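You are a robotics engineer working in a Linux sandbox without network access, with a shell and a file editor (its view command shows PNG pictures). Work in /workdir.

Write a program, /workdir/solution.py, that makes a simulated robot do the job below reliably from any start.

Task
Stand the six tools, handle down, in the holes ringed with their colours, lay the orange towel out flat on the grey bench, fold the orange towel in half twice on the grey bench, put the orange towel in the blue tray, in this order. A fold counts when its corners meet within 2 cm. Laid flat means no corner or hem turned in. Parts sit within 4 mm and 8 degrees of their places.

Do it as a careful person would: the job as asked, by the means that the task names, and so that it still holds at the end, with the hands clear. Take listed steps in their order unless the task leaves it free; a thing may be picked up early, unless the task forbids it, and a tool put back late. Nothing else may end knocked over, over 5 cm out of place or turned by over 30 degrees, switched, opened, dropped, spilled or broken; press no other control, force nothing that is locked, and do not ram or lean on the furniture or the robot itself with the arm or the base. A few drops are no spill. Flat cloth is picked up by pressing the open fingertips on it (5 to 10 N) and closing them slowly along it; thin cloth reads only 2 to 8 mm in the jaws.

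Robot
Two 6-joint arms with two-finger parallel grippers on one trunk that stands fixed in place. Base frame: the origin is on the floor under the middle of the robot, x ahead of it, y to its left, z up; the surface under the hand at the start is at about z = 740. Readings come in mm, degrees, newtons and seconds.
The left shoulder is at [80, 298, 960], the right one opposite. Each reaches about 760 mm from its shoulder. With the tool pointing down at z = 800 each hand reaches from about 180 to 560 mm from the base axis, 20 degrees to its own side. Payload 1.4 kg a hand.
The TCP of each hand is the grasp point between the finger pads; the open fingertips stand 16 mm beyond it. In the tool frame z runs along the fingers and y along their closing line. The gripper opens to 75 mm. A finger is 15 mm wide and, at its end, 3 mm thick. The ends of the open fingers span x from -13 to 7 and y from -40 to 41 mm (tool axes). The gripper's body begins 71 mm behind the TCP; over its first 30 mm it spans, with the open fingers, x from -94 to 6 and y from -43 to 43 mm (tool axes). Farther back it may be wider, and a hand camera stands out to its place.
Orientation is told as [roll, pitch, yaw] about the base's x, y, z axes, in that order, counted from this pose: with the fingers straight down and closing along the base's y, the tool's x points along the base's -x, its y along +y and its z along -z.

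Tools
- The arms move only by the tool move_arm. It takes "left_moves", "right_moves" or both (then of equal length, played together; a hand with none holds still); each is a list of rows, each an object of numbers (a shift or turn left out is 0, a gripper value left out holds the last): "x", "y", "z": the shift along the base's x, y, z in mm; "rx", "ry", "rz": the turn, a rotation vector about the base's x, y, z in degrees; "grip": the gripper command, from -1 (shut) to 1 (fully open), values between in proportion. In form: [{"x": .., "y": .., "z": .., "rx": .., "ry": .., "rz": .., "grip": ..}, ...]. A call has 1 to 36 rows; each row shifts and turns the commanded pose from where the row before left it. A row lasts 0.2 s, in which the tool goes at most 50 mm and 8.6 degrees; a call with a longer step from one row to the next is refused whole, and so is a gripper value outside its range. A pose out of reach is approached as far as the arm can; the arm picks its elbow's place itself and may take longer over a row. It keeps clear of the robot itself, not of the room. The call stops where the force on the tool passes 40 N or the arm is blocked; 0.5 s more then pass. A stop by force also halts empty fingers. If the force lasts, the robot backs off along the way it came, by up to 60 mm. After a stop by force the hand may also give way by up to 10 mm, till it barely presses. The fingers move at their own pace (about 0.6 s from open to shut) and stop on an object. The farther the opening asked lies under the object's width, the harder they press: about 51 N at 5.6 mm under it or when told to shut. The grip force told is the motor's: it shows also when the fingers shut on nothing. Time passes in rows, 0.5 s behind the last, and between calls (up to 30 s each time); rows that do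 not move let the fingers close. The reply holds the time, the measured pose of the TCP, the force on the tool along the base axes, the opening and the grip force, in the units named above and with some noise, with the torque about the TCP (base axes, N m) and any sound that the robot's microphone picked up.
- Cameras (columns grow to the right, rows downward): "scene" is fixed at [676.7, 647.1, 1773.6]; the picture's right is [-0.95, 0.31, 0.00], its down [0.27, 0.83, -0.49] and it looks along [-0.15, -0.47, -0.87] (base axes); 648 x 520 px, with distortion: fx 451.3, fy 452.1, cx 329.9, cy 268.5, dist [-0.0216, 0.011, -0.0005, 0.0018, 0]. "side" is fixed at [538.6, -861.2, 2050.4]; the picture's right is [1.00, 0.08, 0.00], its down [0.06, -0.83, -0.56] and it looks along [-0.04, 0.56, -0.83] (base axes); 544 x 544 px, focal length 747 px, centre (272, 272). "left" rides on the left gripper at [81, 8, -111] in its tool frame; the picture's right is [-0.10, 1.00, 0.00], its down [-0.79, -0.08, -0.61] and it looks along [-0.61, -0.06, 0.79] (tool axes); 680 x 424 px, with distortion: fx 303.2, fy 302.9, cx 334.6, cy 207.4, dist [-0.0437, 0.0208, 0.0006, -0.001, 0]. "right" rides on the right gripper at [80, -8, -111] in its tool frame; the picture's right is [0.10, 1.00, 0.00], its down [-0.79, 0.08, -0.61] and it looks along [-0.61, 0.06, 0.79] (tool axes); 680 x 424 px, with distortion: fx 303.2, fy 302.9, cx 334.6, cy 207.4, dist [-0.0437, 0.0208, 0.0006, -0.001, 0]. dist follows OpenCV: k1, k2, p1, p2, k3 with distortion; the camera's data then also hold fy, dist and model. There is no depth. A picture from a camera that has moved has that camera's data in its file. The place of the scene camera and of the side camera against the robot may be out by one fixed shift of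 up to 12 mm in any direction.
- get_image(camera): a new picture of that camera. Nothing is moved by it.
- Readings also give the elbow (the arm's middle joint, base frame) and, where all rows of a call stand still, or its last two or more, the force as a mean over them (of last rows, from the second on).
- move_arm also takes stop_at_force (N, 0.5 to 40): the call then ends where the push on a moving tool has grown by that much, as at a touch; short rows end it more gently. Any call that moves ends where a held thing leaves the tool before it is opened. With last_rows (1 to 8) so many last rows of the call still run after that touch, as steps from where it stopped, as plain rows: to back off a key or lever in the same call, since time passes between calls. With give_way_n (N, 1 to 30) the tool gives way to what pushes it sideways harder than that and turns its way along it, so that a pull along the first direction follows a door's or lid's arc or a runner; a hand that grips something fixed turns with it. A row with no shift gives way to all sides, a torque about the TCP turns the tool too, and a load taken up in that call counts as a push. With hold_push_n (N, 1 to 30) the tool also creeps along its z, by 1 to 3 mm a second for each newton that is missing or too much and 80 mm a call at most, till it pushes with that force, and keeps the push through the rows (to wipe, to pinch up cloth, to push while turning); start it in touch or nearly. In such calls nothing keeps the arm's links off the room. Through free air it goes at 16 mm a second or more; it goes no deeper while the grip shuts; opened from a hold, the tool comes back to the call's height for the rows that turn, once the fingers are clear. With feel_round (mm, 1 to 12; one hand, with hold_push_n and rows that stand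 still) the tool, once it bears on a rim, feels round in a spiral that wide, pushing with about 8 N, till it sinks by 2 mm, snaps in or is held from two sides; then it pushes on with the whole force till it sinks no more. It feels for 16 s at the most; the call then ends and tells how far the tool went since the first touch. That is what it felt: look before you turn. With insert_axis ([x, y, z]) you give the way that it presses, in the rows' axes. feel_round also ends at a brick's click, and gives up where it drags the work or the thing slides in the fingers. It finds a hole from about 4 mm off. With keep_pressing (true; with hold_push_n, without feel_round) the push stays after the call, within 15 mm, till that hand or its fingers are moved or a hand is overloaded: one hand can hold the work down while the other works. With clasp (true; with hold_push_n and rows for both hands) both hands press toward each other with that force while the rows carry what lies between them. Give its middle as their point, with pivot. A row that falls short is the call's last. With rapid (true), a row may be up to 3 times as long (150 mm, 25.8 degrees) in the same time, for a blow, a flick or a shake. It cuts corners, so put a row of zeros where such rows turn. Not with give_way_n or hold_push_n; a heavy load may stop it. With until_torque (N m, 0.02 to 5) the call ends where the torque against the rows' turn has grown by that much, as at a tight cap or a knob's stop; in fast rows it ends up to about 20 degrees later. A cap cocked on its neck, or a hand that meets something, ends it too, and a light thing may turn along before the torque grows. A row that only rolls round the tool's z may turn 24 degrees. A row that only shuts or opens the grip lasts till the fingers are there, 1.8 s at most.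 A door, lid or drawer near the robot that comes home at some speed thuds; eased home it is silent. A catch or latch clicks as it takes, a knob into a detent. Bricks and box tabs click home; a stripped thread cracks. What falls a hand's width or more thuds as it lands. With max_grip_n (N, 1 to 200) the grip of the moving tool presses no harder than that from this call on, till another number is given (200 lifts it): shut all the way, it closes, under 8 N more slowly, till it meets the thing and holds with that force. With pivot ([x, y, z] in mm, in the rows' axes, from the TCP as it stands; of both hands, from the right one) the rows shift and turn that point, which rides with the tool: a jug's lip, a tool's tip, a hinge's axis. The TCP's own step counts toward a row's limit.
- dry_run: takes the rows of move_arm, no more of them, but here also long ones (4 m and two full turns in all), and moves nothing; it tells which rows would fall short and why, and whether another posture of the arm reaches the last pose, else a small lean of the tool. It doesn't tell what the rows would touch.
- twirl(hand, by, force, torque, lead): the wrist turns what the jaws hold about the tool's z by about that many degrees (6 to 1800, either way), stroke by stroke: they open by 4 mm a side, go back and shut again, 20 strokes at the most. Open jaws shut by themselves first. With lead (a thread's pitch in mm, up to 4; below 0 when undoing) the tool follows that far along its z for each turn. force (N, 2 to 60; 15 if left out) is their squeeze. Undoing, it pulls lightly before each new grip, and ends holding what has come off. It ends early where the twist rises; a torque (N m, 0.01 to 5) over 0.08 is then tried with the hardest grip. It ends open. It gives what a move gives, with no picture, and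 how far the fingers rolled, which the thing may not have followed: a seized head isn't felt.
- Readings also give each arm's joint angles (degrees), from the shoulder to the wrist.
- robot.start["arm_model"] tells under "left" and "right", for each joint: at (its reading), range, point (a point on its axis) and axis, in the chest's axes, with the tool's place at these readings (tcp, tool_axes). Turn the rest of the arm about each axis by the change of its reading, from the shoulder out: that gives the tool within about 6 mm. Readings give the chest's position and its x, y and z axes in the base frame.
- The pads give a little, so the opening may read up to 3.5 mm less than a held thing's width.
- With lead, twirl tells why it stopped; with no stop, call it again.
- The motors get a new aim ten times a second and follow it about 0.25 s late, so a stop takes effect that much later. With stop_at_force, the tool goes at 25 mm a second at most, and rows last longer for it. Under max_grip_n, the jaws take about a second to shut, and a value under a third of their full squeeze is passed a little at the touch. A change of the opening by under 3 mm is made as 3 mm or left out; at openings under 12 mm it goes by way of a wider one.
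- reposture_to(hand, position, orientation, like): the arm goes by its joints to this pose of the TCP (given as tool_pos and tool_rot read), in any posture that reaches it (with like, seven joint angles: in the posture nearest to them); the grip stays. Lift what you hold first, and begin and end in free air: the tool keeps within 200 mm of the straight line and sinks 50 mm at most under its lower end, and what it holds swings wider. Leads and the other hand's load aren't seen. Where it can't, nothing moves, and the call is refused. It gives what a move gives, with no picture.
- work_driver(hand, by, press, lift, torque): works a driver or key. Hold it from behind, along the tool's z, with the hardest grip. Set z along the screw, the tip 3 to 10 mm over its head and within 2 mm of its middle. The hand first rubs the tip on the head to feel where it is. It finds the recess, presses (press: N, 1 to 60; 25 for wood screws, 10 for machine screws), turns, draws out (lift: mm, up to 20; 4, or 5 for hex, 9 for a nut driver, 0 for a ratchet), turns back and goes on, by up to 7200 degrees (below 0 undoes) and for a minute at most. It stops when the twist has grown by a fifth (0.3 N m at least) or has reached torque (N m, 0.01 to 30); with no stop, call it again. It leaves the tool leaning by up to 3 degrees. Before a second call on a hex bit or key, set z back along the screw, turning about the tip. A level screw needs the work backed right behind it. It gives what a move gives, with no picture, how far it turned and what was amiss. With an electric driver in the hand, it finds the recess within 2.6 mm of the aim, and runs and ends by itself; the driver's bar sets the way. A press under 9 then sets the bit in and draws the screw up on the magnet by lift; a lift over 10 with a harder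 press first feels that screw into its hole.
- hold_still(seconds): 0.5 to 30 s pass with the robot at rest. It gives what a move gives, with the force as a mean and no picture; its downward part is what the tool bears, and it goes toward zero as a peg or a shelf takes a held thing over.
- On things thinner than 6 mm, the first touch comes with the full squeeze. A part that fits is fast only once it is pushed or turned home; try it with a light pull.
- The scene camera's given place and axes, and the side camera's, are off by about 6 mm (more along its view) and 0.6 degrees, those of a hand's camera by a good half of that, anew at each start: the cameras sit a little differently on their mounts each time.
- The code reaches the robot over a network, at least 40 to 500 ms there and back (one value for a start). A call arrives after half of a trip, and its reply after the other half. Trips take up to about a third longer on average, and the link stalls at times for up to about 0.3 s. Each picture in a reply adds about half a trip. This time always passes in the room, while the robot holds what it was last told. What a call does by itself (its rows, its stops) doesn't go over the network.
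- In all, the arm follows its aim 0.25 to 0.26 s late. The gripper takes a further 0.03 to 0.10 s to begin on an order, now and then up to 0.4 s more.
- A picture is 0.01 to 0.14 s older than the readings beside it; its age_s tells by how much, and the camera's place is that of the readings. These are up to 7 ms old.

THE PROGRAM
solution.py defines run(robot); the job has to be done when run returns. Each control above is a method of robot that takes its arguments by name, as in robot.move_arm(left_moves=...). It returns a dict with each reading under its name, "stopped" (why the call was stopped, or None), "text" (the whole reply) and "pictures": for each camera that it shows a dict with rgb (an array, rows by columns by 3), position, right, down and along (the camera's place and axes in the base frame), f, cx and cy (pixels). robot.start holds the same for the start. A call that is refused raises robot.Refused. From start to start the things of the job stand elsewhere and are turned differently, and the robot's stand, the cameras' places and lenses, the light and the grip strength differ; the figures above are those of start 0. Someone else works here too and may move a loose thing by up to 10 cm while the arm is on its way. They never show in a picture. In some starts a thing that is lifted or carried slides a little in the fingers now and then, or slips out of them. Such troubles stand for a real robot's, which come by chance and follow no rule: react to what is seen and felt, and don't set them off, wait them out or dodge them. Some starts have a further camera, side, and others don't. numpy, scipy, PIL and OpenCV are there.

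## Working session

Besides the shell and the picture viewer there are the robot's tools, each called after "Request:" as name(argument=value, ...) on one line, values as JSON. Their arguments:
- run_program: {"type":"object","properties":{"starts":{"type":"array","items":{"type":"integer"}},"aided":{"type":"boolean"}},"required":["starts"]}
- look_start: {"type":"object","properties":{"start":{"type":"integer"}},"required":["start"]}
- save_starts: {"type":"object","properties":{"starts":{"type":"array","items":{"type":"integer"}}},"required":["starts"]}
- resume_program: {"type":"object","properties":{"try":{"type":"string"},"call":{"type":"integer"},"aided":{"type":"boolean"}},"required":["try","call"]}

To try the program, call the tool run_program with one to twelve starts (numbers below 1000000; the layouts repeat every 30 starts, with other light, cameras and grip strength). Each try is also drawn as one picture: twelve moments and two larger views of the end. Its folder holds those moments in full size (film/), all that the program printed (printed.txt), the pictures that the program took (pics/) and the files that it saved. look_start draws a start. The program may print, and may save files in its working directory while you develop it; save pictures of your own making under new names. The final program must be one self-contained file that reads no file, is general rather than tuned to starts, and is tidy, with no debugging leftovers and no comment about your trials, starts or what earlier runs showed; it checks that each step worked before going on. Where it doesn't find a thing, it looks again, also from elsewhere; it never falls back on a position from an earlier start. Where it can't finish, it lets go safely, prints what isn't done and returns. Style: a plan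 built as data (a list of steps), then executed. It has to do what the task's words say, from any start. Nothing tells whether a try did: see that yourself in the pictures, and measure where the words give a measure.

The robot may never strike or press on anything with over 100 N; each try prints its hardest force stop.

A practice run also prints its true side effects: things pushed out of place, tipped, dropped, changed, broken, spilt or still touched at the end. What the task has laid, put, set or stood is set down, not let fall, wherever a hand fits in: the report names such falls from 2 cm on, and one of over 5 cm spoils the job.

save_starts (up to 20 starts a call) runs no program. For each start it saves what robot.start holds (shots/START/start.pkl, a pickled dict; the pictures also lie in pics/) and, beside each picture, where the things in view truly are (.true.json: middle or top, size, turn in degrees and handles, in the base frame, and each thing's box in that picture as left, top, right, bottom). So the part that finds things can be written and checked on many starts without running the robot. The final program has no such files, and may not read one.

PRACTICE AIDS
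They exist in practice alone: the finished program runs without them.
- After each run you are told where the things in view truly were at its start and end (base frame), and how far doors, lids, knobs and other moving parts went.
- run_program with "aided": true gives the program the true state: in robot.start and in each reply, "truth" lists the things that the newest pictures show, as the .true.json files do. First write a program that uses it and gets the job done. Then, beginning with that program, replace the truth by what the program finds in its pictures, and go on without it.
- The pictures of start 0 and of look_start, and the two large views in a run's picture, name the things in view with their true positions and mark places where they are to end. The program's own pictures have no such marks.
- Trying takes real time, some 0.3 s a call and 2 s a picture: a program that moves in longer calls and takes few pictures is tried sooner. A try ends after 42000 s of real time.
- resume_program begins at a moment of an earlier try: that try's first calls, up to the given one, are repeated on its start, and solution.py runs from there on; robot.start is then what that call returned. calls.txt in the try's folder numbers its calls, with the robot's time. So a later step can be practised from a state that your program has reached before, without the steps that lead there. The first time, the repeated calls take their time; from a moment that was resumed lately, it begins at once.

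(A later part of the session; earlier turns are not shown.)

```bash
cd /workdir/dev; cat src/10_geometry.py src/20_views.py src/40_arms.py
```

```text
from collections import namedtuple
from functools import lru_cache, partial

import cv2
import numpy as np
from scipy.ndimage import gaussian_filter1d
from scipy.optimize import least_squares, linear_sum_assignment
from scipy.spatial.distance import cdist
from scipy.spatial.transform import Rotation

# Lengths are in mm and angles in degrees.

BENCH = 740.0
UP = np.array([0.0, 0.0, 1.0])


class Failure(Exception):
    """A step could not be done."""


# ---------------------------------------------------------------- geometry

def unit(v):
    v = np.asarray(v, float)
    return v / (np.linalg.norm(v, axis=-1, keepdims=True) + 1e-12)


def length(v):
    return np.linalg.norm(v, axis=-1)


def turn(vector):
    return cv2.Rodrigues(np.radians(np.asarray(vector, float)))[0]


def turn_of(R):
    return Rotation.from_matrix(R).as_rotvec(degrees=True)


def rx(a):
    return turn([a, 0, 0])


def ry(a):
    return turn([0, a, 0])


def rz(a):
    return turn([0, 0, a])


def heading(v):
    return np.degrees(np.arctan2(v[1], v[0]))


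def along(a):
    return np.array([np.cos(np.radians(a)), np.sin(np.radians(a)), 0.0])


def wrap(a, period=360.0):
    return (a + period / 2) % period - period / 2


def at_height(p, z):
    return np.array([p[0], p[1], z], float)


def hand_axes(yaw, lean=0.0, roll=0.0):
    """Tool axes with the fingers down, leaning toward the heading yaw and rolled to its left."""
    return rz(yaw) @ rx(roll) @ ry(180 - lean)


def nudged(pose, x):
    """A pose shifted by x[:3] and turned about its own origin by x[3:6]."""
    return pose[0] + x[:3], turn(x[3:6]) @ pose[1]


def chain(a, b):
    """The pose b, given in the frame a, as seen from outside that frame."""
    return a[0] + a[1] @ b[0], a[1] @ b[1]


def undo(pose):
    return -pose[1].T @ pose[0], pose[1].T


def raised(pose, height):
    return pose[0] + height * UP, pose[1]


def swing_onto(a, b):
    """The least turn that takes the direction a to b."""
    return turn(unit(np.cross(a, b)) * np.degrees(np.arctan2(length(np.cross(a, b)), np.dot(a, b))))


# ---------------------------------------------------------------- arm kinematics
# Joints, counted alike on both sides: swing, shoulder, elbow, wrist pitch, wrist yaw, wrist roll.

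SIDES = {'left': 1, 'right': -1}
UPPER_ARM, FOREARM, WRIST_LINK, SHOULDER_OUT, ELBOW_BEND = 264.0, 252.2, 74.0, 20.0, 13.76
WRIST_TO_TCP = np.array([43.97, 0.0, 166.3])


def arm_base(side):
    return np.array([60.0, 300.0 * side, 960.0])


def arm_chain(side, q):
    """Shoulder, elbow, wrist pitch joint, wrist centre, and the tool's axes."""
    pitch = q[1] + q[2] + q[3]
    a = np.radians([90, q[1], q[1] + q[2] - ELBOW_BEND, pitch])
    links = np.array([SHOULDER_OUT, UPPER_ARM, FOREARM, WRIST_LINK])
    points = arm_base(side) + np.outer(np.cumsum(links * np.sin(a)), along(q[0])) + np.outer(np.cumsum(links * np.cos(a)), UP)
    return points, rz(q[0]) @ ry(pitch) @ rx(q[4]) @ rz(q[5])


def forward(side, q):
    points, R = arm_chain(side, q)
    return points[3] + R @ WRIST_TO_TCP, R


def inverse(side, p, R):
    w = p - R @ WRIST_TO_TCP - arm_base(side)
    swing = heading(w)
    M = rz(-swing) @ R
    pitch = np.degrees(np.arctan2(M[0, 2], M[2, 2])) % 360
    yaw = np.degrees(np.arcsin(np.clip(-M[1, 2], -1, 1)))
    roll = np.degrees(np.arctan2(M[1, 0], M[1, 1]))
    out = np.hypot(w[0], w[1]) - SHOULDER_OUT - WRIST_LINK * np.sin(np.radians(pitch))
    up = w[2] - WRIST_LINK * np.cos(np.radians(pitch))
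    bend = np.arccos(np.clip((out ** 2 + up ** 2 - UPPER_ARM ** 2 - FOREARM ** 2) / (2 * UPPER_ARM * FOREARM), -1, 1))
    shoulder = np.degrees(np.arctan2(out, up) - np.arctan2(FOREARM * np.sin(bend), UPPER_ARM + FOREARM * np.cos(bend)))
    elbow = np.degrees(bend) + ELBOW_BEND
    return np.array([swing, shoulder, elbow, pitch - shoulder - elbow, yaw, roll])


def slack(q):
    """Degrees left to the nearest joint limit, or to a nearly stretched elbow."""
    return min(q[1] + 60, 112 - q[1], q[2] - 24, 170 - q[2], 88 - abs(q[3]), 88 - abs(q[4]), 118 - abs(q[5]))


def jacobian(side, q):
    """Shift (mm) and turn (degrees) of the tool for one degree at each joint."""
    points, R = arm_chain(side, q)
    tcp = points[3] + R @ WRIST_TO_TCP
    across = along(q[0] + 90)
    axes = np.array([UP, across, across, across, R @ rz(-q[5])[:, 0], R[:, 2]])
    pivots = np.array([arm_base(side), *points, points[3]])
    return np.vstack([np.radians(np.cross(axes, tcp - pivots)).T, axes.T])


# ---------------------------------------------------------------- pictures

def camera_pose(picture):
    u, _, v = np.linalg.svd(np.column_stack([picture['right'], picture['down'], picture['along']]))
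    return np.array(picture['position'], float), u @ v


def sample(image, uv):
    """Image values at pixel places; whole numbers are the pixels' corners."""
    uv = np.clip(uv, -1e4, 1e4).astype(np.float32) - 0.5
    return cv2.remap(image, uv[..., 0], uv[..., 1], cv2.INTER_LINEAR)


class View:
    """A picture, with the best known pose of its camera."""

    def __init__(self, name, picture, pose):
        self.name, self.rgb, self.pose = name, picture['rgb'], pose
        self.focal = np.array([picture['f'], picture.get('fy', picture['f'])])
        self.centre = np.array([picture['cx'], picture['cy']])
        self.dist = np.array(picture.get('dist', np.zeros(5)), float)
        self.lab = cv2.cvtColor(self.rgb.astype(np.float32) / 255, cv2.COLOR_RGB2Lab)
        self.free = np.ones(self.rgb.shape[:2], np.float32)

    def project(self, points, pose=None):
        C, R = pose or self.pose
        local = (np.asarray(points, float) - C) @ R
        depth = np.maximum(local[..., 2], 1e-3)
        x, y = local[..., 0] / depth, local[..., 1] / depth
        k1, k2, p1, p2, k3 = self.dist
        r2 = np.minimum(x * x + y * y, 4)
        s = 1 + r2 * (k1 + r2 * (k2 + r2 * k3))
        bent = np.stack([x * s + 2 * p1 * x * y + p2 * (r2 + 2 * x * x), y * s + p1 * (r2 + 2 * y * y) + 2 * p2 * x * y], -1)
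        return bent * self.focal + self.centre

    def rays(self, uv):
        uv = np.asarray(uv, float)
        xy = cv2.undistortPoints(((uv - self.centre) / self.focal).reshape(-1, 1, 2), np.eye(3), self.dist).reshape(uv.shape)
        return unit(np.concatenate([xy, np.ones_like(xy[..., :1])], -1)) @ self.pose[1].T

    def on_level(self, uv, z):
        d = self.rays(uv)
        return self.pose[0] + d * (z - self.pose[0][2]) / np.minimum(d[..., 2:], -1e-3)

    def hide(self, parts):
        """Marks what lies behind these convex parts as not to be read."""
        for part in parts:
            if ((part - self.pose[0]) @ self.pose[1][:, 2]).min() > 5:
                cv2.fillConvexPoly(self.free, cv2.convexHull(np.round(np.clip(self.project(part), -4000, 4000)).astype(np.int32)), 0)

    def sees(self, points, pose=None):
        return sample(self.free, self.project(points, pose)[None])[0] > 0.99

    def edges(self, points, tangents, reach, pose=None, signs=None):
        """Seeks the picture's edge across each model edge; signs give the expected Lab step along the normal."""
        uv = self.project(points, pose)
        tangent = unit(self.project(points + 0.5 * tangents, pose) - uv)
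        normal = tangent[:, ::-1] * [1, -1]
        s = np.arange(-reach - 2, reach + 2.01, 0.5)
        lines = uv[:, None] + s[:, None] * normal[:, None]
        profile = sum(sample(self.lab, lines + k * tangent[:, None]) for k in (-1, 0, 1)) / 3
        slope = 2 * gaussian_filter1d(profile, 1.4, axis=1, order=1)
        strength = length(slope * [0.6, 1, 1]) if signs is None else np.einsum('nsc,nc->ns', slope, signs)
        usable = sample(self.free, lines) > 0.99
        usable[:, 3:-3] &= usable[:, :-6] & usable[:, 6:]
        peaks = (strength[:, 1:-1] >= strength[:, :-2]) & (strength[:, 1:-1] >= strength[:, 2:]) & usable[:, 1:-1]
        merit = np.where(peaks, strength[:, 1:-1] * np.exp(-0.5 * (s[1:-1] / reach) ** 2), 0)[:, 3:-3]
        i, k = np.arange(len(uv)), merit.argmax(1) + 4
        a, b, c = strength[i, k - 1], strength[i, k], strength[i, k + 1]
        shift = s[k] + 0.25 * (a - c) / np.minimum(a - 2 * b + c, -1e-6)
        found = (merit.max(1) > 0) & (b > 1.5) & usable[:, len(s) // 2]
        return uv + shift[:, None] * normal, normal, found


class Plan:
    """A level grid of square cells on which pictures are laid out as seen from above."""

    def __init__(self, low, high, cell):
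        self.low, self.cell = np.array(low[:2], float), cell
        self.shape = tuple(np.ceil((np.array(high[:2]) - self.low) / cell).astype(int) + 1)
        self.xy = self.low + cell * np.stack(np.indices(self.shape), -1)

    def lay(self, view, image, z):
        return sample(image, view.project(np.dstack([self.xy, np.full(self.shape, z)])))

    def index(self, points):
        return (np.asarray(points, float)[..., :2] - self.low) / self.cell

    def read(self, grid, points):
        ij = self.index(points)
        return sample(grid.astype(np.float32), ij[..., ::-1].reshape(-1, ij.shape[-2] if ij.ndim > 1 else 1, 2) + 0.5).reshape(ij.shape[:-1])

    def fill(self, polygon):
        grid = np.zeros(self.shape, np.uint8)
        cv2.fillPoly(grid, [np.round(self.index(polygon)[:, ::-1] * 16).astype(np.int32)], 1, shift=4)
        return grid > 0


# Hue, its tolerance, and the least saturation of each colour.
HUES = {'red': (2, 10, 0.45), 'yellow': (47, 8, 0.62), 'green': (135, 40, 0.3), 'blue': (212, 22, 0.35),
        'purple': (275, 32, 0.28), 'orange': (20, 11, 0.5)}


def colour_mask(view, colour):
    hsv = cv2.cvtColor(cv2.GaussianBlur(view.rgb, (0, 0), 0.7).astype(np.float32) / 255, cv2.COLOR_RGB2HSV)
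    if colour == 'black':
        level = np.percentile(hsv[..., 2], 70)
        return (hsv[..., 2] < 0.42 * level) * (hsv[..., 1] * hsv[..., 2] < 0.09) * view.free
    hue, tolerance, saturation = HUES[colour]
    return ((abs(wrap(hsv[..., 0] - hue)) < tolerance) & (hsv[..., 1] > saturation) & (hsv[..., 2] > 0.1)) * view.free


# ---------------------------------------------------------------- arms

FULL_OPENING = 75.0
FINGERTIPS = np.array([[5.8, -39.0, 13.5], [5.8, 39.0, 13.5]])
# How far the command must lead each joint before it moves, upward and downward in angle.
FRICTION = np.array([[0.3, 1.5, 0.85, 1.3, 1.1, 0.85], [-0.3, -1.45, -1.35, -1.3, -1.1, -0.85]])
GEAR_PLAY = np.array([0.25, 0.0, 0.0, 0.0, 0.1, 0.1])
STIFFNESS = np.array([80.0, 80.0, 80.0, 10.0, 10.0, 10.0])  # N m for one radian
WRIST_LEAD = np.array([0.0, 0.0, 0.0, 0.6, 0.6, 0.6])  # rows by which the slow wrist is led
# Spread of an arm's errors: six joint offsets, the camera's shift and turn, the wrist's sag.
ARM_ERROR_SPREAD = np.array([1.0, 1.0, 1.2, 2.0, 2.0, 2.0, 3.5, 3.5, 3.5, 0.35, 0.35, 0.35, 0.4])

# Cuts through a finger: tool z, the x of its slanting edge, its thickness.
FINGER_CUTS = ((16, -7, 3), (-10, -29, 9), (-32, -49, 15), (-42, -65, 19), (-55, -95, 24), (-70, -97, 27))


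def box_corners(low, high):
    return np.array([[x, y, z] for x in (low[0], high[0]) for y in (low[1], high[1]) for z in (low[2], high[2])], float)


def gripper_parts(opening):
    """Convex parts of the hand, each by its corners in the tool's frame."""
    parts = [box_corners((-94, -43, -101), (6, 43, -71)), box_corners((-80, -35, -200), (-8, 35, -101)), box_corners((72, -20, -134), (96, 20, -109))]
    for side in (-1, 1):
        cuts = [[(x, side * (opening / 2 + y), z) for x in (7, edge) for y in (0, thickness)] for z, edge, thickness in FINGER_CUTS]
        parts += [np.array(a + b, float) for a, b in zip(cuts, cuts[1:])]
    return parts


@lru_cache(maxsize=None)
def gripper_points(opening, count=5):
    """Points all over the hand, in the tool's frame."""
    pairs = [(a, b) for part in gripper_parts(opening) for k, a in enumerate(part) for b in part[k + 1:]]
    return np.unique(np.round([a + s * (b - a) for a, b in pairs for s in np.linspace(0, 1, count)]), axis=0)


def body_of(side, pose, opening):
    """Centres and radii of balls that cover the hand and its arm."""
    q = inverse(side, *pose)
    (shoulder, elbow, pitch, wrist), _ = arm_chain(side, q)
    crook = elbow + rz(q[0]) @ ry(q[1] + q[2]) @ [-60, 0, 0]
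    motor = wrist + rz(q[0]) @ ry(q[1:4].sum()) @ [-66, 0, 0]
    links = [(shoulder + elbow) / 2, elbow, *np.linspace(crook, pitch, 5), wrist, motor]
    hand = pose[0] + gripper_points(5 * round(opening / 5), 3) @ pose[1].T
    return np.vstack([links, hand]), np.append([35, 45, 40, 36, 36, 38, 50, 42, 46], np.zeros(len(hand)))


class Arm:
    """One arm: what it reads, what it was told, and its calibration."""

    def __init__(self, name, start):
        self.name, self.side = name, SIDES[name]
        self.errors = np.zeros(len(ARM_ERROR_SPREAD))
        self.q, self.way = None, np.zeros(6)
        self.read(start)
        self.aim = self.q.copy()
        p, R = forward(self.side, self.q)
        C, axes = camera_pose(start['pictures'][name])
        self.given_mount = R.T @ (C - p), R.T @ axes

    def read(self, reply):
        R = Rotation.from_euler('xyz', reply[self.name + '_tool_rot'], degrees=True).as_matrix() @ hand_axes(0)
        self.note(inverse(self.side, np.array(reply[self.name + '_tool_pos']), R))
        self.width = reply[self.name + '_gripper_width']
        self.force = np.array(reply.get(self.name + '_mean force', reply[self.name + '_ft_force']))

    def read_picture(self, picture):
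        C, axes = camera_pose(picture)
        R = axes @ self.given_mount[1].T
        self.note(inverse(self.side, C - R @ self.given_mount[0], R))

    def note(self, q):
        if self.q is not None:
            self.way = np.clip(self.way + (q - self.q) / np.maximum(GEAR_PLAY, 0.2), -1, 1)
        self.q = q

    def true_joints(self, q, way=0.0, errors=None):
        errors = self.errors if errors is None else errors
        reach = UPPER_ARM * np.sin(np.radians(q[1])) + FOREARM * np.sin(np.radians(q[1] + q[2] - ELBOW_BEND))
        sag = np.array([0, 0.0013 * (reach - 300), 0, (0.9 + errors[12]) * np.sin(np.radians(q[1:4].sum())), 0, 0])
        return q + errors[:6] + sag - GEAR_PLAY * way

    def joints_for(self, pose):
        q = inverse(self.side, *pose)
        return 2 * q - self.true_joints(q)

    def slack(self, pose):
        q = self.joints_for(pose)
        return slack(q) if q[2] > ELBOW_BEND + 3 else q[2] - 24 - length(forward(self.side, self.true_joints(q))[0] - pose[0]) / 3

    @property
    def pose(self):
        return forward(self.side, self.true_joints(self.q, self.way))

    def mount(self, errors=None):
        return nudged(self.given_mount, (self.errors if errors is None else errors)[6:12])

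    def camera(self, pose=None, errors=None):
        (p, R), (C, axes) = pose or self.pose, self.mount(errors)
        return p + R @ C, R @ axes

    def tool_for(self, camera):
        C, axes = self.mount()
        R = camera[1] @ axes.T
        return camera[0] - R @ C, R

    def hide_gripper(self, view):
        """Marks the fingers and the gripper's body as not to be read in this hand's picture."""
        half = self.width / 2
        parts = [[(x, y, z) for x, z in ((9, -69), (-90, -69), (9, -90)) for y in (-60, 60)]]
        for s in (-1, 1):
            parts.append([(x, s * (half + y), z) for x, z, thick in ((8, 17, 4), (-5, 17, 4), (8, -8, 7), (-22, -8, 7)) for y in (-0.5, thick)])
            parts.append([(x, s * (half + y), z) for x, z, thick in ((8, -8, 7), (-22, -8, 7), (9, -50, 19), (9, -70, 21), (-72, -70, 21))
                          for y in (-0.5, thick)])
        for part in parts:
            hull = cv2.convexHull(np.round(view.project(part, self.mount())).astype(np.int32))
            cv2.fillConvexPoly(view.free, hull, 0)
        view.free = cv2.erode(view.free, np.ones((3, 3)))

    def lean_for(self, q, force):
        """How far the command must lie beyond the joints for the tool to push with this force."""
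        return np.degrees(np.degrees(jacobian(self.side, q)[:3].T @ force / 1000) / STIFFNESS)

    def aims(self, track):
        """Commands, one for each row, that take the joints along a track in spite of their friction."""
        where, lead, out = self.q.copy(), np.clip(self.aim - self.q, FRICTION[1], FRICTION[0]), []
        for k, q in enumerate(track):
            step = q - where
            moves = abs(step) > 0.12
            lead = np.where(moves, np.where(step > 0, FRICTION[0], FRICTION[1]), lead)
            where = np.where(moves, q, where)
            out.append(where + lead + WRIST_LEAD * (track[min(k + 1, len(track) - 1)] - q))
        return out


def pose_between(a, b, share):
    return a[0] + share * (b[0] - a[0]), turn(share * turn_of(b[1] @ a[1].T)) @ a[1]


class Rig:
    """Both arms and all cameras."""

    def __init__(self, robot):
        self.robot = robot
        self.arms = {name: Arm(name, robot.start) for name in SIDES}
        self.left, self.right = self.arms['left'], self.arms['right']
        self.fixed = {name: camera_pose(p) for name, p in robot.start['pictures'].items() if name not in SIDES}
        self.stopped = None

    def other(self, arm):
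        return self.right if arm is self.left else self.left

    def look(self, name):
        picture = self.robot.get_image(camera=name)['pictures'][name]
        if name in self.fixed:
            return View(name, picture, self.fixed[name])
        arm = self.arms[name]
        arm.read_picture(picture)
        view = View(name, picture, arm.camera())
        view.joints = arm.q, arm.way
        arm.hide_gripper(view)
        return view

    def play(self, aims, grips=None, rest=0, **options):
        """Sends joint commands, a list for each arm, as rows; grips lists an opening (mm) or None for each of them."""
        grips = grips or {}
        rows = {arm: [] for arm in aims}
        last = {arm: forward(arm.side, arm.aim) for arm in aims}
        for k in range(len(next(iter(aims.values())))):
            poses = {arm: forward(arm.side, aims[arm][k]) for arm in aims}
            steps = {arm: np.append(poses[arm][0] - last[arm][0], turn_of(poses[arm][1] @ last[arm][1].T)) for arm in aims}
            parts = 1 + int(max(max(length(s[:3]) / 49, length(s[3:]) / 8.5) for s in steps.values()))
            for arm in aims:
                row = dict(zip(('x', 'y', 'z', 'rx', 'ry', 'rz'), (steps[arm] / parts).tolist()))
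                if arm in grips and grips[arm][k] is not None:
                    row['grip'] = float(np.clip(2 * grips[arm][k] / FULL_OPENING - 1, -1, 1))
                rows[arm] += [row] * parts
            last = poses
        count = len(next(iter(rows.values()))) + rest
        for first in range(0, count, 36):
            reply = self.robot.move_arm(**{arm.name + '_moves': (rows[arm] + [{}] * rest)[first:first + 36] for arm in aims}, **options)
            self.take(reply)
            if self.stopped:
                break
        for arm in aims:
            arm.aim = arm.q.copy() if self.stopped else aims[arm][-1]
        return not self.stopped

    def take(self, reply):
        self.stopped = reply['stopped']
        for arm in self.arms.values():
            arm.read(reply)

    def tracks(self, paths, speed, straight=True):
        """Joint tracks, row by row, through the waypoints of each arm; all arms pass their waypoints together."""
        last = {arm: arm.pose for arm in paths}
        tracks = {arm: [] for arm in paths}
        for k in range(len(next(iter(paths.values())))):
            ends = {arm: (arm.joints_for(last[arm]), arm.joints_for(paths[arm][k])) for arm in paths}
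            need = max(max(length(paths[arm][k][0] - last[arm][0]) / (0.2 * speed), length(turn_of(paths[arm][k][1] @ last[arm][1].T)) / 6.5,
                           abs(ends[arm][1] - ends[arm][0]).max() / 7) for arm in paths)
            shares = np.linspace(0, 1, int(np.ceil(need + 1e-6)) + 1)[1:]
            for arm in paths:
                a, b = ends[arm]
                tracks[arm] += [arm.joints_for(pose_between(last[arm], paths[arm][k], s)) if straight else a + s * (b - a) for s in shares]
                last[arm] = paths[arm][k]
        return tracks

    def move(self, paths, speed=160.0, straight=True, openings=None, rest=1, push=None):
        """Moves the arms through their waypoints, setting the openings at the outset and pushing as told all along."""
        aims = {}
        for arm, track in self.tracks(paths, speed, straight).items():
            track = [np.clip(q, [-170, -80, 20, -86, -86, -116], [170, 115, 172, 86, 86, 116]) for q in track]
            aims[arm] = [a + (0 if push is None else arm.lean_for(q, push)) for a, q in zip(arm.aims(track), track)]
        grips = {arm: [opening] * len(aims[arm]) for arm, opening in (openings or {}).items()}
        return self.play(aims, grips, rest)

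    def grip(self, arms, openings, rest=0, **options):
        """Takes the fingers through a list of openings, one for each row, with the arms at rest."""
        return self.play({arm: [arm.aim] * len(openings) for arm in arms}, {arm: openings for arm in arms}, rest, **options)

    def settle(self, goals, tolerance=1.5, point=np.zeros(3), weights=(1, 1, 1), tries=5, swing=True):
        """Works the joints free of their friction until a point of each tool is at its goal; tells the largest miss."""
        for attempt in range(tries + 1):
            aims, worst = {}, 0.0
            for arm, goal in goals.items():
                p, R = arm.pose
                miss = np.append((goal[0] + goal[1] @ point - p - R @ point) * weights, turn_of(goal[1] @ R.T))
                worst = max(worst, length(miss[:3]))
                if length(miss[:3]) < tolerance and length(miss[3:]) < 1.5 + tolerance / 2:
                    continue
                J = jacobian(arm.side, arm.q)
                J[:3] = (J[:3] + np.radians(np.cross(J[3:].T, R @ point)).T) * np.array(weights)[:, None]
                free, scale = np.array([swing] + [True] * 5), np.array([1, 1, 1, 0.6, 0.6, 0.6])
                for _ in range(2):
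                    A = J * scale[:, None] * free
                    step = np.linalg.solve(A.T @ A + np.diag([0.6, 0.6, 0.6, 0.05, 0.05, 0.02]), A.T @ (miss * scale))
                    free = abs(step) > [0.12, 0.15, 0.15, 0.05, 0.05, 0.3]
                lead = arm.aim - arm.q
                needed = np.where(step > 0, FRICTION[0], FRICTION[1]) * 0.9
                needed = np.where(lead / needed > 0.75, lead, needed)
                aims[arm] = [arm.q + np.where(free, step + needed, 0.6 * lead)]
            if not aims or attempt == tries:
                break
            self.play(aims, rest=2)
        return worst
```

```bash
cd /workdir/dev; cat src/65_reach.py src/68_finding.py src/72_tray.py
```

```text
# ---------------------------------------------------------------- choosing poses and ways that are clear

ROOM_WANTED, SLACK_WANTED = 9.0, 7.0


def tips_at(point, R):
    """The pose in which the ends of the fingers are at this point, with their lowest corner at its height."""
    return point - 16 * R[:, 2] + 7 * abs(R[2, 0]) * UP, R


def tips_of(pose):
    return pose[0] - tips_at(np.zeros(3), pose[1])[0]


def yaw_of(R):
    """The heading that the hand has once it is set upright."""
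    return wrap(heading((swing_onto(R[:, 2], -UP) @ R)[:, 1]) - 90)


def cheapest(scene, arm, options, opening, other, lifts=(0,), but=None):
    """The cost and pose of the best of the options (cost, pose); want of reach or room, at each of the lifts, adds to the cost."""
    best = (np.inf, None)
    for cost, pose in sorted(options, key=lambda option: option[0]):
        if cost >= best[0]:
            break
        cost += 10 * max(SLACK_WANTED - min(arm.slack(raised(pose, lift)) for lift in lifts), 0) ** 1.5
        if cost < best[0]:
            cost += 6 * max(ROOM_WANTED - min(scene.room(arm, raised(pose, lift), opening, other, but) for lift in lifts), 0) ** 1.5
            best = min(best, (cost, pose), key=lambda b: b[0])
    return best


def free_pose(scene, arm, point, R, opening, other=None, last=None):
    """The pose with the fingertips at the point that is turned least from R, and from the last one, yet in reach and clear."""
    out, options = heading(point - arm_base(arm.side)), []
    for lean in range(-16, 90, 8):
        for roll in (0, -15, 15, -30, 30):
            tilt = turn(roll * along(out)) @ turn(-lean * along(out + 90))
            for swerve in range(-90, 91, 15):
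                axes = tilt @ rz(swerve) @ R
                change = 0 if last is None else np.degrees(np.arccos(np.clip((np.trace(axes @ last.T) - 1) / 2, -1, 1)))
                options.append((abs(swerve) + 0.5 * abs(lean) + 0.8 * abs(roll) + 0.3 * change, tips_at(point, axes)))
    cost, pose = cheapest(scene, arm, options, opening, other)
    if cost > 400:
        raise Failure('the %s hand has no room or reach there' % arm.name)
    return pose


def travel(scene, goals, openings=None, rest=3):
    """Takes hands to their goals by a way that is high and wide enough to be clear."""
    rig = scene.rig
    widths = {arm: max(arm.width, (openings or {}).get(arm, 0)) for arm in goals}
    best = (-np.inf, None)
    for height, apart in ((70, 0), (70, 50), (130, 0), (130, 60), (200, 0), (200, 100), (270, 0), (270, 140)):
        paths = {}
        for arm, goal in goals.items():
            other = rig.other(arm)
            paths[arm] = []
            for pose, beside in ((arm.pose, other.pose), (goal, goals.get(other, other.pose))):
                tips = tips_of(pose)
                away = apart * along(heading(tips - tips_of(beside))) * (length(tips - tips_of(beside)) < 350)
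                paths[arm].append(free_pose(scene, arm, at_height(tips + away, max(tips[2], BENCH + height)), pose[1], widths[arm]))
            paths[arm].append(goal)
        poses = {arm: [forward(arm.side, arm.true_joints(q)) for q in track] for arm, track in rig.tracks(paths, 160, straight=False).items()}
        rooms = [min(scene.room(arm, poses[arm][k], widths[arm], poses[rig.other(arm)][k] if len(goals) > 1 else rig.other(arm).pose) for arm in goals)
                 for k in range(len(next(iter(poses.values()))))]
        spare = min(rooms) - min(rooms[0], rooms[-1], 2 * ROOM_WANTED)
        best = max(best, (spare, paths), key=lambda b: b[0])
        if spare > -3:
            break
    LOG('   travel', height, apart, best[0], min(rooms))
    rig.move(best[1], straight=False, openings=openings, rest=rest)


def carry(scene, ways, speed=130.0, rest=1):
    """Takes the fingertips straight through points, each with the axes that the hand should have there."""
    rig = scene.rig
    last = {arm: arm.pose for arm in rig.arms.values()}
    ways = {arm: [(tips_of(arm.pose), arm.pose[1])] + way for arm, way in ways.items()}
    paths = {arm: [] for arm in ways}
    for k in range(1, len(next(iter(ways.values())))):
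        steps = 1 + int(max(max(length(way[k][0] - way[k - 1][0]) / 110, length(turn_of(way[k][1] @ way[k - 1][1].T)) / 40) for way in ways.values()))
        for share in np.arange(1, steps + 1) / steps:
            before = dict(last)
            for checked in (False, True) if len(ways) > 1 else (True,):
                for arm, way in ways.items():
                    other = last[rig.other(arm)] if checked else None
                    last[arm] = free_pose(scene, arm, *pose_between(way[k - 1], way[k], share), arm.width, other, before[arm][1])
            for arm in ways:
                paths[arm].append(last[arm])
    LOG('   carry', {arm.name[0]: ' '.join('%d/%d/%d/%d' % (yaw_of(p[1]), np.degrees(np.arccos(np.clip(-p[1][2, 2], -1, 1))), arm.slack(p), scene.room(arm, p, arm.width, paths[rig.other(arm)][k] if len(paths) > 1 else None)) for k, p in enumerate(path)) for arm, path in paths.items()})
    return rig.move(paths, speed, rest=rest)


# ---------------------------------------------------------------- finding the towel and the tray

WHOLE_BENCH = (130, -640), (900, 480)
Tip = namedtuple('Tip', 'point inward flaw')
BALL = np.vstack([box_corners(-np.ones(3), np.ones(3)) * 0.66, 1.15 * np.eye(3), -1.15 * np.eye(3)])


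def disc(radius):
    return cv2.getStructuringElement(cv2.MORPH_ELLIPSE, (2 * int(radius) + 1,) * 2)


def grown(mask, radius):
    return cv2.dilate(mask.astype(np.uint8), disc(radius)) > 0


def largest_patch(mask):
    count, labels, stats, _ = cv2.connectedComponentsWithStats(mask.astype(np.uint8))
    return labels == 1 + stats[1:, cv2.CC_STAT_AREA].argmax() if count > 1 else mask


def over_area(view, low, high):
    """The pixels whose rays come down on this part of the bench."""
    height, width = view.free.shape
    ground = view.on_level(4.0 * np.stack(np.meshgrid(np.arange(width // 4), np.arange(height // 4)), -1) + 2, BENCH)[..., :2]
    inside = ((ground > low) & (ground < high)).all(-1)
    return (cv2.resize(inside.astype(np.uint8), (width, height), interpolation=cv2.INTER_NEAREST) > 0) & (view.free > 0)


def patches_like(core, amount, least, alike, area):
    """The patches that reach into the area and have the least share of the core's amount of colour, against what lies around the core."""
    if core.sum() < 120:
        return np.zeros_like(core)
    full, around = np.median(amount[core]), np.percentile(amount[grown(core, 20) & ~grown(core, 4)], 35)
    mask = (amount > around + least * (full - around)) & alike
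    mask = cv2.morphologyEx(cv2.morphologyEx(mask.astype(np.uint8), cv2.MORPH_OPEN, disc(1)), cv2.MORPH_CLOSE, disc(2))
    count, labels = cv2.connectedComponents(mask)
    strong = np.bincount(labels[area & (amount > 0.7 * full)], minlength=count)
    return (strong[labels] > 25 + 0.03 * np.bincount(labels.ravel())[labels]) & (mask > 0)


def mark_things(view):
    """Notes in the view which pixels show the towel and which the tray."""
    red, green, blue = cv2.GaussianBlur(view.rgb.astype(np.float32), (0, 0), 0.7).transpose(2, 0, 1)
    warmth, redness = (red - blue) / (red + green + blue + 15), (red - green) / (red - blue + 1e-3)
    area = over_area(view, (190, -420), (820, 330))
    core = largest_patch(~grown(~(area & (warmth > 0.27) & (red > 45) & (abs(redness - 0.66) < 0.13)), 2))
    shade = np.median(redness[core]) if core.any() else 0
    view.towel = patches_like(core, warmth, 0.36, (redness > shade - 0.11) & (redness < shade + 0.32), area)
    area = over_area(view, WHOLE_BENCH[0], (900, 100))
    view.tray = patches_like(largest_patch(area & (warmth < -0.13) & (abs(redness - 0.45) < 0.25)), -warmth, 0.28, abs(redness - 0.45) < 0.5, area)


def look(scene, name):
    """A view with the towel and the tray marked in it, and all but the tray that may stand before them hidden."""
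    view = scene.rig.look(name)
    middle, half = np.array(PLATFORM)
    parts = [box_corners((-60, y, 793), (middle[0] + half[0] + 6, y + 110, 868)) for y in range(-440, 440, 110)]
    for arm in scene.rig.arms.values():
        centres, radii = body_of(arm.side, arm.pose, arm.width)
        balls = [centre + (radius + 8) * BALL for centre, radius in zip([arm_base(arm.side), *centres[:9]], [50, *radii[:9]])]
        parts += [np.vstack(pair) for pair in zip(balls, balls[1:])]
        if arm.name != name:
            hand = gripper_parts(arm.width) + [box_corners((-30, -10, -190), (90, 10, -125))]
            parts += [(arm.pose[0] + part[:, None] @ arm.pose[1].T + 7 * BALL).reshape(-1, 3) for part in hand]
    view.hide(parts)
    mark_things(view)
    view.hide([scene.board.to_base(box_corners((-174, -114, 0), (174, 114, BOARD_TOP + 2))), scene.board.to_base(box_corners((-174, -85, 0), (100, 85, 42))),
               scene.stand.to_base(box_corners((STAND_X - 31, -108, 0), (STAND_X + 31, 108, STAND_TOP + 3))),
               scene.stand.to_base(box_corners((STAND_X - 15, -100, 0), (STAND_X + 15, 100, STAND_TOP + TOOL_LENGTH - HOLE_DEPTH + 5)))])
    return view


def overview(scene, arms):
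    """Views from the fixed cameras, and from these hands raised at their own sides."""
    middle = at_height(scene.workplace + [190, 0], BENCH)
    goals = {}
    for arm in arms:
        R = hand_axes(-62 * arm.side, 8)
        goals[arm] = middle - 500 * R @ unit([-0.46, 0, 0.89]) - R @ arm.mount()[0], R
    travel(scene, goals, dict.fromkeys(arms, FULL_OPENING), rest=4)
    return [look(scene, name) for name in [arm.name for arm in arms] + list(scene.rig.fixed)]


def rim_of(view, mask, other):
    """Pixel places on the mask's outline where nothing else stands before it."""
    contours = cv2.findContours(mask.astype(np.uint8), cv2.RETR_EXTERNAL, cv2.CHAIN_APPROX_NONE)[0]
    uv = np.vstack([np.zeros((0, 2), int)] + [contour[::2, 0] for contour in contours])
    clear = cv2.erode(((view.free > 0) & ~other).astype(np.uint8), disc(3), borderValue=0)
    return uv[clear[uv[:, 1], uv[:, 0]] > 0] + 0.5


def rectangle(middle, yaw, half):
    """Corners, counter-clockwise from the one that is near and left at yaw 0."""
    return middle[:2] + np.array([[-1, 1], [-1, -1], [1, -1], [1, 1]]) * half @ rz(yaw)[:2, :2].T


def frame_of(corners):
    """The level frame in the middle of a rectangle, with x within a quarter turn of the base's."""
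    return level_pose(corners.mean(0), wrap(heading(corners[2] + corners[3] - corners[0] - corners[1]), 180))


def sizes_of(corners):
    """The lengths of the near, right, far and left side."""
    return length(np.roll(corners, -1, 0) - corners)


def outside_sides(corners, points):
    """How far each point lies outside each side of a convex outline."""
    sides = unit(np.roll(corners, -1, 0) - corners)
    normals = sides[:, ::-1] * [1, -1]
    return points[..., :2] @ normals.T - (corners * normals).sum(1)


def fit_slab(rims, corners, heights, firmness):
    """Fits the four corners of a slab that lies on the bench to its rims, given as pairs of a view and pixel places.

    heights gives its height at each side, and firmness how well it keeps its shape.
    Also tells what length of each side was seen, and how much of the rims near it agrees."""
    grounds = [np.vstack([view.on_level(uv, BENCH + z)[:, :2] for view, uv in rims if len(uv)] + [np.zeros((0, 2))]) for z in (1, 31)]
    first = corners - corners.mean(0)

    def misses(corners):
        low, high = (outside_sides(corners, ground) for ground in grounds)
        return np.minimum(low, low + (high - low) * (np.array(heights) - 1) / 30)

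    def misfit(x, near, scale, guess):
        corners = x[3:].reshape(4, 2) + x[:2] + first @ rz(x[2])[:2, :2].T
        miss = misses(corners)[near].max(1) / scale
        return np.concatenate([np.sign(miss) * np.sqrt(np.log1p(miss ** 2)), (x[:3] - guess) / [25, 25, 8], x[3:] * firmness])

    x = np.concatenate([corners.mean(0), np.zeros(9)])
    guess = x[:3].copy()
    for scale in (10, 4, 2):
        near = abs(misses(corners).max(1)) < 4 * scale
        x = least_squares(misfit, x, args=(near, scale, guess), max_nfev=20).x
        corners = x[3:].reshape(4, 2) + x[:2] + first @ rz(x[2])[:2, :2].T
    miss = misses(corners)
    agree = abs(miss.max(1)) < 6
    seen = [8.0 * len(np.unique(grounds[0][agree & (miss.argmax(1) == k)] @ unit(corners[(k + 1) % 4] - corners[k]) // 8)) for k in range(4)]
    return corners, np.array(seen), agree.sum() / max((abs(miss.max(1)) < 45).sum(), 1)


def creases_in(view):
    """The pixels of the towel at which its shading changes sharply: at ridges, and at hems that lie on it."""
    inner = cv2.erode((view.towel & (view.free > 0)).astype(np.uint8), disc(3), borderValue=0).astype(np.float32)
    level = np.log(view.rgb.astype(np.float32).sum(2) + 10)
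    fine, coarse = (cv2.GaussianBlur(level * inner, (0, 0), s) / (cv2.GaussianBlur(inner, (0, 0), s) + 1e-6) for s in (1.5, 4.5))
    return abs(fine - coarse) * inner > 0.06


class Footprint:
    """Where on a level the views show a thing, and where they show that there is none of it.

    Unknown things may stand before the fixed cameras, so these count only where no hand sees the bench."""

    def __init__(self, views, masks, z):
        self.plan = plan = Plan(*WHOLE_BENCH, 2.0)
        shown, self.bare, self.creased, settled = np.zeros((4, *plan.shape), bool)
        for view, mask in sorted(zip(views, masks), key=lambda pair: pair[0].name not in SIDES):
            here = plan.lay(view, mask.astype(np.float32), z) > 0.5
            clear = plan.lay(view, view.free * ~grown(view.towel & ~mask, 2), z) > 0.99
            shown |= here
            if view.name in SIDES:
                self.creased |= plan.lay(view, creases_in(view).astype(np.float32), z) > 0.5
                self.bare |= clear & ~here
                settled |= clear
            else:
                self.bare |= clear & ~here & ~settled
        covered = shown & ~self.bare
        self.covered = covered & largest_patch(grown(covered, 8))
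        self.cells = plan.xy[self.covered]
        self.area = len(self.cells) * plan.cell ** 2

    def creased_within(self, corners, margin):
        """The creased area that lies more than the margin inside an outline."""
        return (outside_sides(corners, self.plan.xy[self.creased]).max(1) < -margin).sum() * self.plan.cell ** 2

    def lack_at(self, corners):
        """How far each corner lies out on the bare bench."""
        return cdist(corners, self.plan.xy[~self.bare]).min(1)

    def end_toward(self, outward, near=None):
        """The middle of the outline's end in a heading, as a tip; near restricts it to the surroundings of a point."""
        cells = self.cells if near is None else self.cells[length(self.cells - near[:2]) < 130]
        if len(cells) < 100:
            raise Failure('the towel is not in view')
        out = cells @ along(outward)[:2]
        middle = cells[out > out.max() - 14].mean(0)
        point = cells[(length(cells - middle) - 0.9 * out).argmin()]
        return Tip(at_height(point, BENCH), heading(cells[length(cells - point) < 40].mean(0) - point), 0.8)

    def box(self):
        """The least rectangle about the thing, or None."""
        if len(self.cells) < 1000:
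            return None
        middle, size, yaw = cv2.minAreaRect(self.cells.astype(np.float32))
        return rectangle(np.array(middle), wrap(yaw, 90), np.array(size if abs(wrap(yaw, 180)) < 45 else size[::-1]) / 2)

    def tips(self):
        """The outline's tips, each as its place, the heading into the cloth, and how unlike a free square corner it is."""
        plan, rim = self.plan, self.covered & grown(self.bare, 1)
        filled = self.covered + 0.5 * (~self.covered & ~self.bare)
        near, far = (cv2.filter2D(filled, -1, disc(r / plan.cell) / disc(r / plan.cell).sum()) for r in (20, 46))
        share = np.where(rim, near + far, 9) / 2
        found = []
        while share.min() < 0.41 and len(found) < 8:
            cell = np.unravel_index(share.argmin(), share.shape)
            away = plan.xy - plan.xy[cell]
            distance = length(away)
            share[distance < 36] = 9
            tip = self.covered & (distance < 44)
            flaw = abs(near[cell] - 0.27) + abs(far[cell] - 0.26) + 0.4 * self.creased[tip].mean()
            if tip.sum() > 0.09 * (distance < 44).sum():
                found.append(Tip(at_height(plan.xy[cell], BENCH), heading(away[tip].mean(0)), flaw))
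        return found


def towel_footprint(views, z=BENCH + 4):
    return Footprint(views, [view.towel for view in views], z)


def fit_towel(views, corners, heights, firmness=0.1):
    return fit_slab([(view, rim_of(view, view.towel, view.tray)) for view in views if view.name in SIDES], corners, heights, firmness)


def fit_tray(scene, views):
    """Takes the tray's place from the views if they show it; tells whether they do."""
    rims = [(view, rim_of(view, view.tray, view.towel)) for view in views]
    guesses = [(scene.tray.pose[0], scene.tray.yaw)] if scene.tray else []
    box = Footprint(views, [view.tray for view in views], BENCH + TRAY_TOP / 2).box()
    if box is not None:
        guesses += [(box.mean(0), heading(box[3] - box[0]) + quarter) for quarter in (0, 90)]
    for middle, yaw in guesses:
        corners, seen, share = fit_slab(rims, rectangle(middle, yaw, TRAY_HALF), [TRAY_TOP] * 4, 0.6)
        LOG('   tray', ''.join(view.name[0] for view in views), corners.mean(0), heading(corners[3] - corners[0]), seen, share)
        if share > 0.65 and seen[::2].sum() > 70 and seen[1::2].sum() > 70:
            scene.tray = Tray(frame_of(corners))
            return True
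    return False


# ---------------------------------------------------------------- making room between the board and the tray

WALL_OPENING = 40.0


def find_tray(scene, views):
    """Finds the tray in the views or, failing that, from several places of the right hand."""
    for xy in ((450, -320), (330, -300), (560, -330), (450, -150), (450, -480), None):
        if fit_tray(scene, views):
            return
        views = [look(scene, 'right')] if xy and look_at(scene.rig, scene.rig.right, at_height(xy, BENCH), 430) else []
    raise Failure('the tray is not in view')


def wall_grip(scene, goal, towel):
    """The hand's pose, in the tray's frame, that takes a wall clear of the towel and can take it to the goal."""
    tray, arm, options = scene.tray, scene.rig.right, []
    for normal, (out, half) in zip((0, 90, 180, 270), (TRAY_HALF, TRAY_HALF[::-1]) * 2):
        for s in np.arange(-120, 121, 20):
            point = (out - TRAY_WALL / 2) * along(normal) + s * along(normal + 90)
            near_towel = (length(towel.cells - tray.to_base(point)[:2]) < 45).any()
            options += [(0.15 * abs(s) + 0.6 * abs(lean) + 15 * (normal % 180 == 0) + 100 * near_towel, tips_at(point + 13 * UP, hand_axes(normal + yaw, lean)))
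                        for yaw in (-90, 90) for lean in (0, 10, 20, 30, -10) if abs(s) < half - 25]
    for _, grip in sorted(options, key=lambda option: option[0]):
        poses = [raised(chain(frame, grip), lift) for frame in (tray.pose, goal) for lift in (0, 70)]
        if all(arm.slack(pose) > SLACK_WANTED for pose in poses) and all(scene.room(arm, pose, WALL_OPENING, but=tray) > 12 for pose in poses):
            return grip
    raise Failure('the hand cannot get at the tray')


def shift_tray(scene, goal, towel):
    """Slides the tray by its wall to the goal."""
    rig, arm, before = scene.rig, scene.rig.right, scene.tray.pose
    grip = wall_grip(scene, goal, towel)
    travel(scene, {arm: raised(scene.tray.placed(grip), 70)}, {arm: WALL_OPENING}, rest=4)
    view = look(scene, 'right')
    DUMP('wall', [view])
    if not fit_tray(scene, [view]) or length(scene.tray.pose[0] - before[0]) > 20:
        raise Failure('the tray has moved')
    tray = scene.tray
    rig.move({arm: [raised(tray.placed(grip), 30)]}, speed=90, rest=2)
    rig.settle({arm: raised(tray.placed(grip), 30)}, 2.5, tries=2)
    rig.move({arm: [tray.placed(grip)]}, speed=50, rest=2)
    rig.grip([arm], [26, 13, 0], rest=2)
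    LOG('  wall', arm.width, grip[0], goal[0], arm.force)
    if 0.8 < arm.width < 9:
        held = chain(undo(arm.pose), tray.pose)
        rig.move({arm: [raised(chain(goal, undo(held)), 2)]}, speed=60, rest=3)
        moved = chain(arm.pose, held)
        scene.tray = Tray(level_pose(moved[0], heading(moved[1][:, 0])))
        scene.tray_moved += np.append(moved[0][:2] - tray.pose[0][:2], wrap(scene.tray.yaw - tray.yaw))
    let_go(scene, {arm: [2 * UP, 70 * UP]}, 30)


def plan_workplace(scene):
    """Chooses where the towel is to lie; returns where the tray has to go for that, or None."""
    board, tray = scene.board.to_base(board_outline()), scene.tray
    left, right = min(board[:, 1].min(), scene.stand.to_base(box_corners((STAND_X - 27, -110, 0), (STAND_X + 27, 110, 0)))[:, 1].min()), tray.corners[:, 1].max()
    half = TOWEL_WIDTH / 2
    y = min(left - half - 28, max(right + half + 45, 0))
    scene.workplace = np.array([np.clip(min(board[:, 0].min(), tray.corners[:, 0].min()) + 8, 245, 262), y])
    LOG('workplace', scene.workplace, left, right)
    if right > y - half - 30:
        return level_pose((tray.pose[0][0], min(y - half - 45 - TRAY_HALF[1], tray.pose[0][1])), 0)
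    return None


def make_room(scene):
    """Sees to it that the towel has room to lie flat; returns fresh views of the bench."""
    rig = scene.rig
    for _ in range(4):
        views = overview(scene, [rig.left, rig.right])
        DUMP('over', views)
        find_tray(scene, views[1:3])
        goal = plan_workplace(scene)
        if goal is None:
            return views
        try:
            shift_tray(scene, goal, towel_footprint(views))
        except Failure as failure:
            LOG('TROUBLE', failure)
    raise Failure('the tray leaves no room for the towel')


def return_tray(scene):
    """Puts the tray back if it had to make much room."""
    rig = scene.rig
    for _ in range(4):
        if length(scene.tray_moved[:2]) < 20 and abs(scene.tray_moved[2]) < 10:
            return
        views = overview(scene, [rig.right])
        find_tray(scene, views[:2])
        try:
            shift_tray(scene, level_pose(scene.tray.pose[0][:2] - scene.tray_moved[:2], scene.tray.yaw - scene.tray_moved[2]), towel_footprint(views, BENCH + 15))
        except Failure as failure:
            LOG('TROUBLE', failure)
    raise Failure('the tray is not back in its place')
```

```bash
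cd /workdir/dev; cat g1.py; cat pick.py; cat ed.py
```

```text
# offline dry run with a drawn world
exec(open('/workdir/dev/f1.py').read().split("if __name__")[0])
CHECKPOINT=lambda *a:None
def dry(s,verbose):
    global LOG
    sc,d=scene_of(s); fake(sc); rig=sc.rig; tr=d['blue tray']; W=dict(tray=Tray(level_pose(tr.get('centre',tr.get('top')),tr['yaw']+90)))
    for a in rig.arms.values(): a.q=a.joints_for(rest_pose(a)); a.aim=a.q.copy()
    A=np.array(d['orange towel']['own_corners'][2][:2]); c=np.array(d['orange towel']['centre'][:2])
    W['towel']=np.array([A,A+130*along(85)[:2],c+[0,110],c+[-90,20],c+[-50,-70],A+130*along(172)[:2]]);W['h']=6
    pics=rig.robot.start['pictures']
    def look_(n):
        v=View(n,dict(pics[n]),rig.fixed[n] if n in rig.fixed else rig.arms[n].camera()); im=np.full_like(v.rgb,100)
        g=v.on_level(np.stack(np.meshgrid(np.arange(im.shape[1]),np.arange(im.shape[0])),-1)+.5,BENCH); g1=v.on_level(np.stack(np.meshgrid(np.arange(im.shape[1]),np.arange(im.shape[0])),-1)+.5,BENCH+30)
        plan=Plan((0,-700),(1000,600),1.0)
        for poly,h,col in ((W['tray'].corners,30,(30,70,130)),(W['towel'],W['h'],(170,85,35))):
            m=plan.fill(poly)
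            for k in (0,.5,1): im[plan.read(m,g+(g1-g)*k*h/30)>.5]=col
        v.rgb=im
        if n in rig.arms: rig.arms[n].hide_gripper(v)
        return v
    rig.look=look_
    G=globals(); saved={}
    def hook(name,after=None,before=None):
        f=saved[name]=G[name]
        def g(*a,**k):
            before and before(); r=f(*a,**k); after and after(); return r
        G[name]=g
    o=lambda *p:sc.workplace+np.array(p,float)
    def tr_(): h=o(30,-140);u=along(35)[:2];v=along(125)[:2];e=h+320*u; W['towel']=np.array([e,e-70*u+70*v,h+60*u+50*v,h+60*u-50*v,e-70*u-70*v])
    def st(t,h=6): return lambda:W.update(towel=t(),h=h)
    hook('trail',before=tr_); hook('shift_tray',after=lambda:W.update(tray=Tray(sc.tray.pose)))
    hook('take_edge',before=st(lambda:np.array([o(60,10),o(130,-15),o(110,-110),o(290,-120),o(200,100),o(90,130)])))
    hook('lay_flat',after=st(lambda:rectangle(o(203,3),2,(202,148))))
    hook('fold_once',after=st(lambda:rectangle(o(160,-37),-2,(150,97)),12))
    hook('fold_again',after=st(lambda:rectangle(o(135,-37),-2,(75,97)),22))
    hook('put_in_tray',after=st(lambda:rectangle(sc.tray.pose[0],0,(75,97)),22))
    n=[0]
    def pin():
        if W['h']==12: W['towel']=rectangle(o(150,-37),-2,(60,97))
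    hook('pinch',after=pin)
    lines=[]; LOG=lambda *a:lines.append(' '.join(str(round(float(x),2) if isinstance(x,(float,np.floating)) else x) for x in a))
    t=time.time(); VAR['stop']=1
    try: left=execute(sc,[Step('', lambda s: 0, None, 1)] + build_plan(sc)[6:])
    finally:
        G.update(saved)
        if verbose: print('\n'.join(l[:330] for l in lines))
    import re
    worst=[(int(m[2]),int(m[3]),k) for k,l in enumerate(lines) if 'carry' in l for m in re.findall(r'(-?\d+)/(-?\d+)/(-?\d+)/(-?\d+)',l)]
    print(s,'left',[x.name for x in left][:1],[l[:80] for l in lines if 'TROUBLE' in l],'slack',min(worst),'room',min(w[1:] for w in worst),'travel',min((float(l.split()[-1]),k) for k,l in enumerate(lines) if 'travel' in l),round(time.time()-t))
for s in sys.argv[2:]: dry(int(s),int(sys.argv[1]))
exec(open('/workdir/dev/env.py').read())
# usage: pick.py run tag[:k] camera cols scale [starts...]   one view per start
import glob
run,tag,cam,cols,scale=sys.argv[1:6]
k=0
if ':' in tag: tag,k=tag.split(':'); k=int(k)
dirs=sorted(glob.glob(f'/workdir/runs/{run}_start*'),key=lambda d:int(d.split('start')[-1]))
if len(sys.argv)>6: dirs=[f'/workdir/runs/{run}_start{s}' for s in sys.argv[6:]]
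ims=[]
for d in dirs:
    fs=sorted(glob.glob(d+f'/d*_{tag}.pkl'))
    if not fs or k>=len(fs): continue
    vs=[v for v in load(fs[k]) if v.name in cam.split(',') or cam=='any']
    for v in vs:
        im=v.rgb[...,::-1].copy()
        if os.environ.get('TINT'):
            im[v.free==0]=(im[v.free==0]*0.6+[50,0,50]).astype(np.uint8)
            cv2.drawContours(im,cv2.findContours(v.towel.astype(np.uint8),cv2.RETR_LIST,1)[0],-1,(0,255,0),1)
        if v.name in SIDES: im=cv2.rotate(im,cv2.ROTATE_180)
        elif os.environ.get('CROP'):
            c=v.project(np.array([[450,-50,760.]]))[0].astype(int); r=int(os.environ['CROP'])
            im=cv2.resize(im[max(c[1]-r,0):c[1]+r,max(c[0]-r,0):c[0]+r],(420,420),interpolation=cv2.INTER_CUBIC)
        im=np.ascontiguousarray(im)
        cv2.putText(im,d.split('start')[-1],(5,28),0,1,(0,255,255),2)
        ims.append(im)
mont(ims,'/workdir/dev/m.png',int(cols),float(scale))
def sub(f,a,b,n=1):
    f='/workdir/dev/src/'+f if '/' not in f else f
    s=open(f).read(); assert a in s,(f,a); open(f,'w').write(s.replace(a,b) if n==0 else s.replace(a,b,n))
def cut(f,a,b,new):
    "replace from the start of a up to (not including) b; b=None: to the end"
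    f='/workdir/dev/src/'+f if '/' not in f else f
    s=open(f).read(); i=s.index(a); j=len(s) if b is None else s.index(b,i+1); open(f,'w').write(s[:i]+new+s[j:])
```

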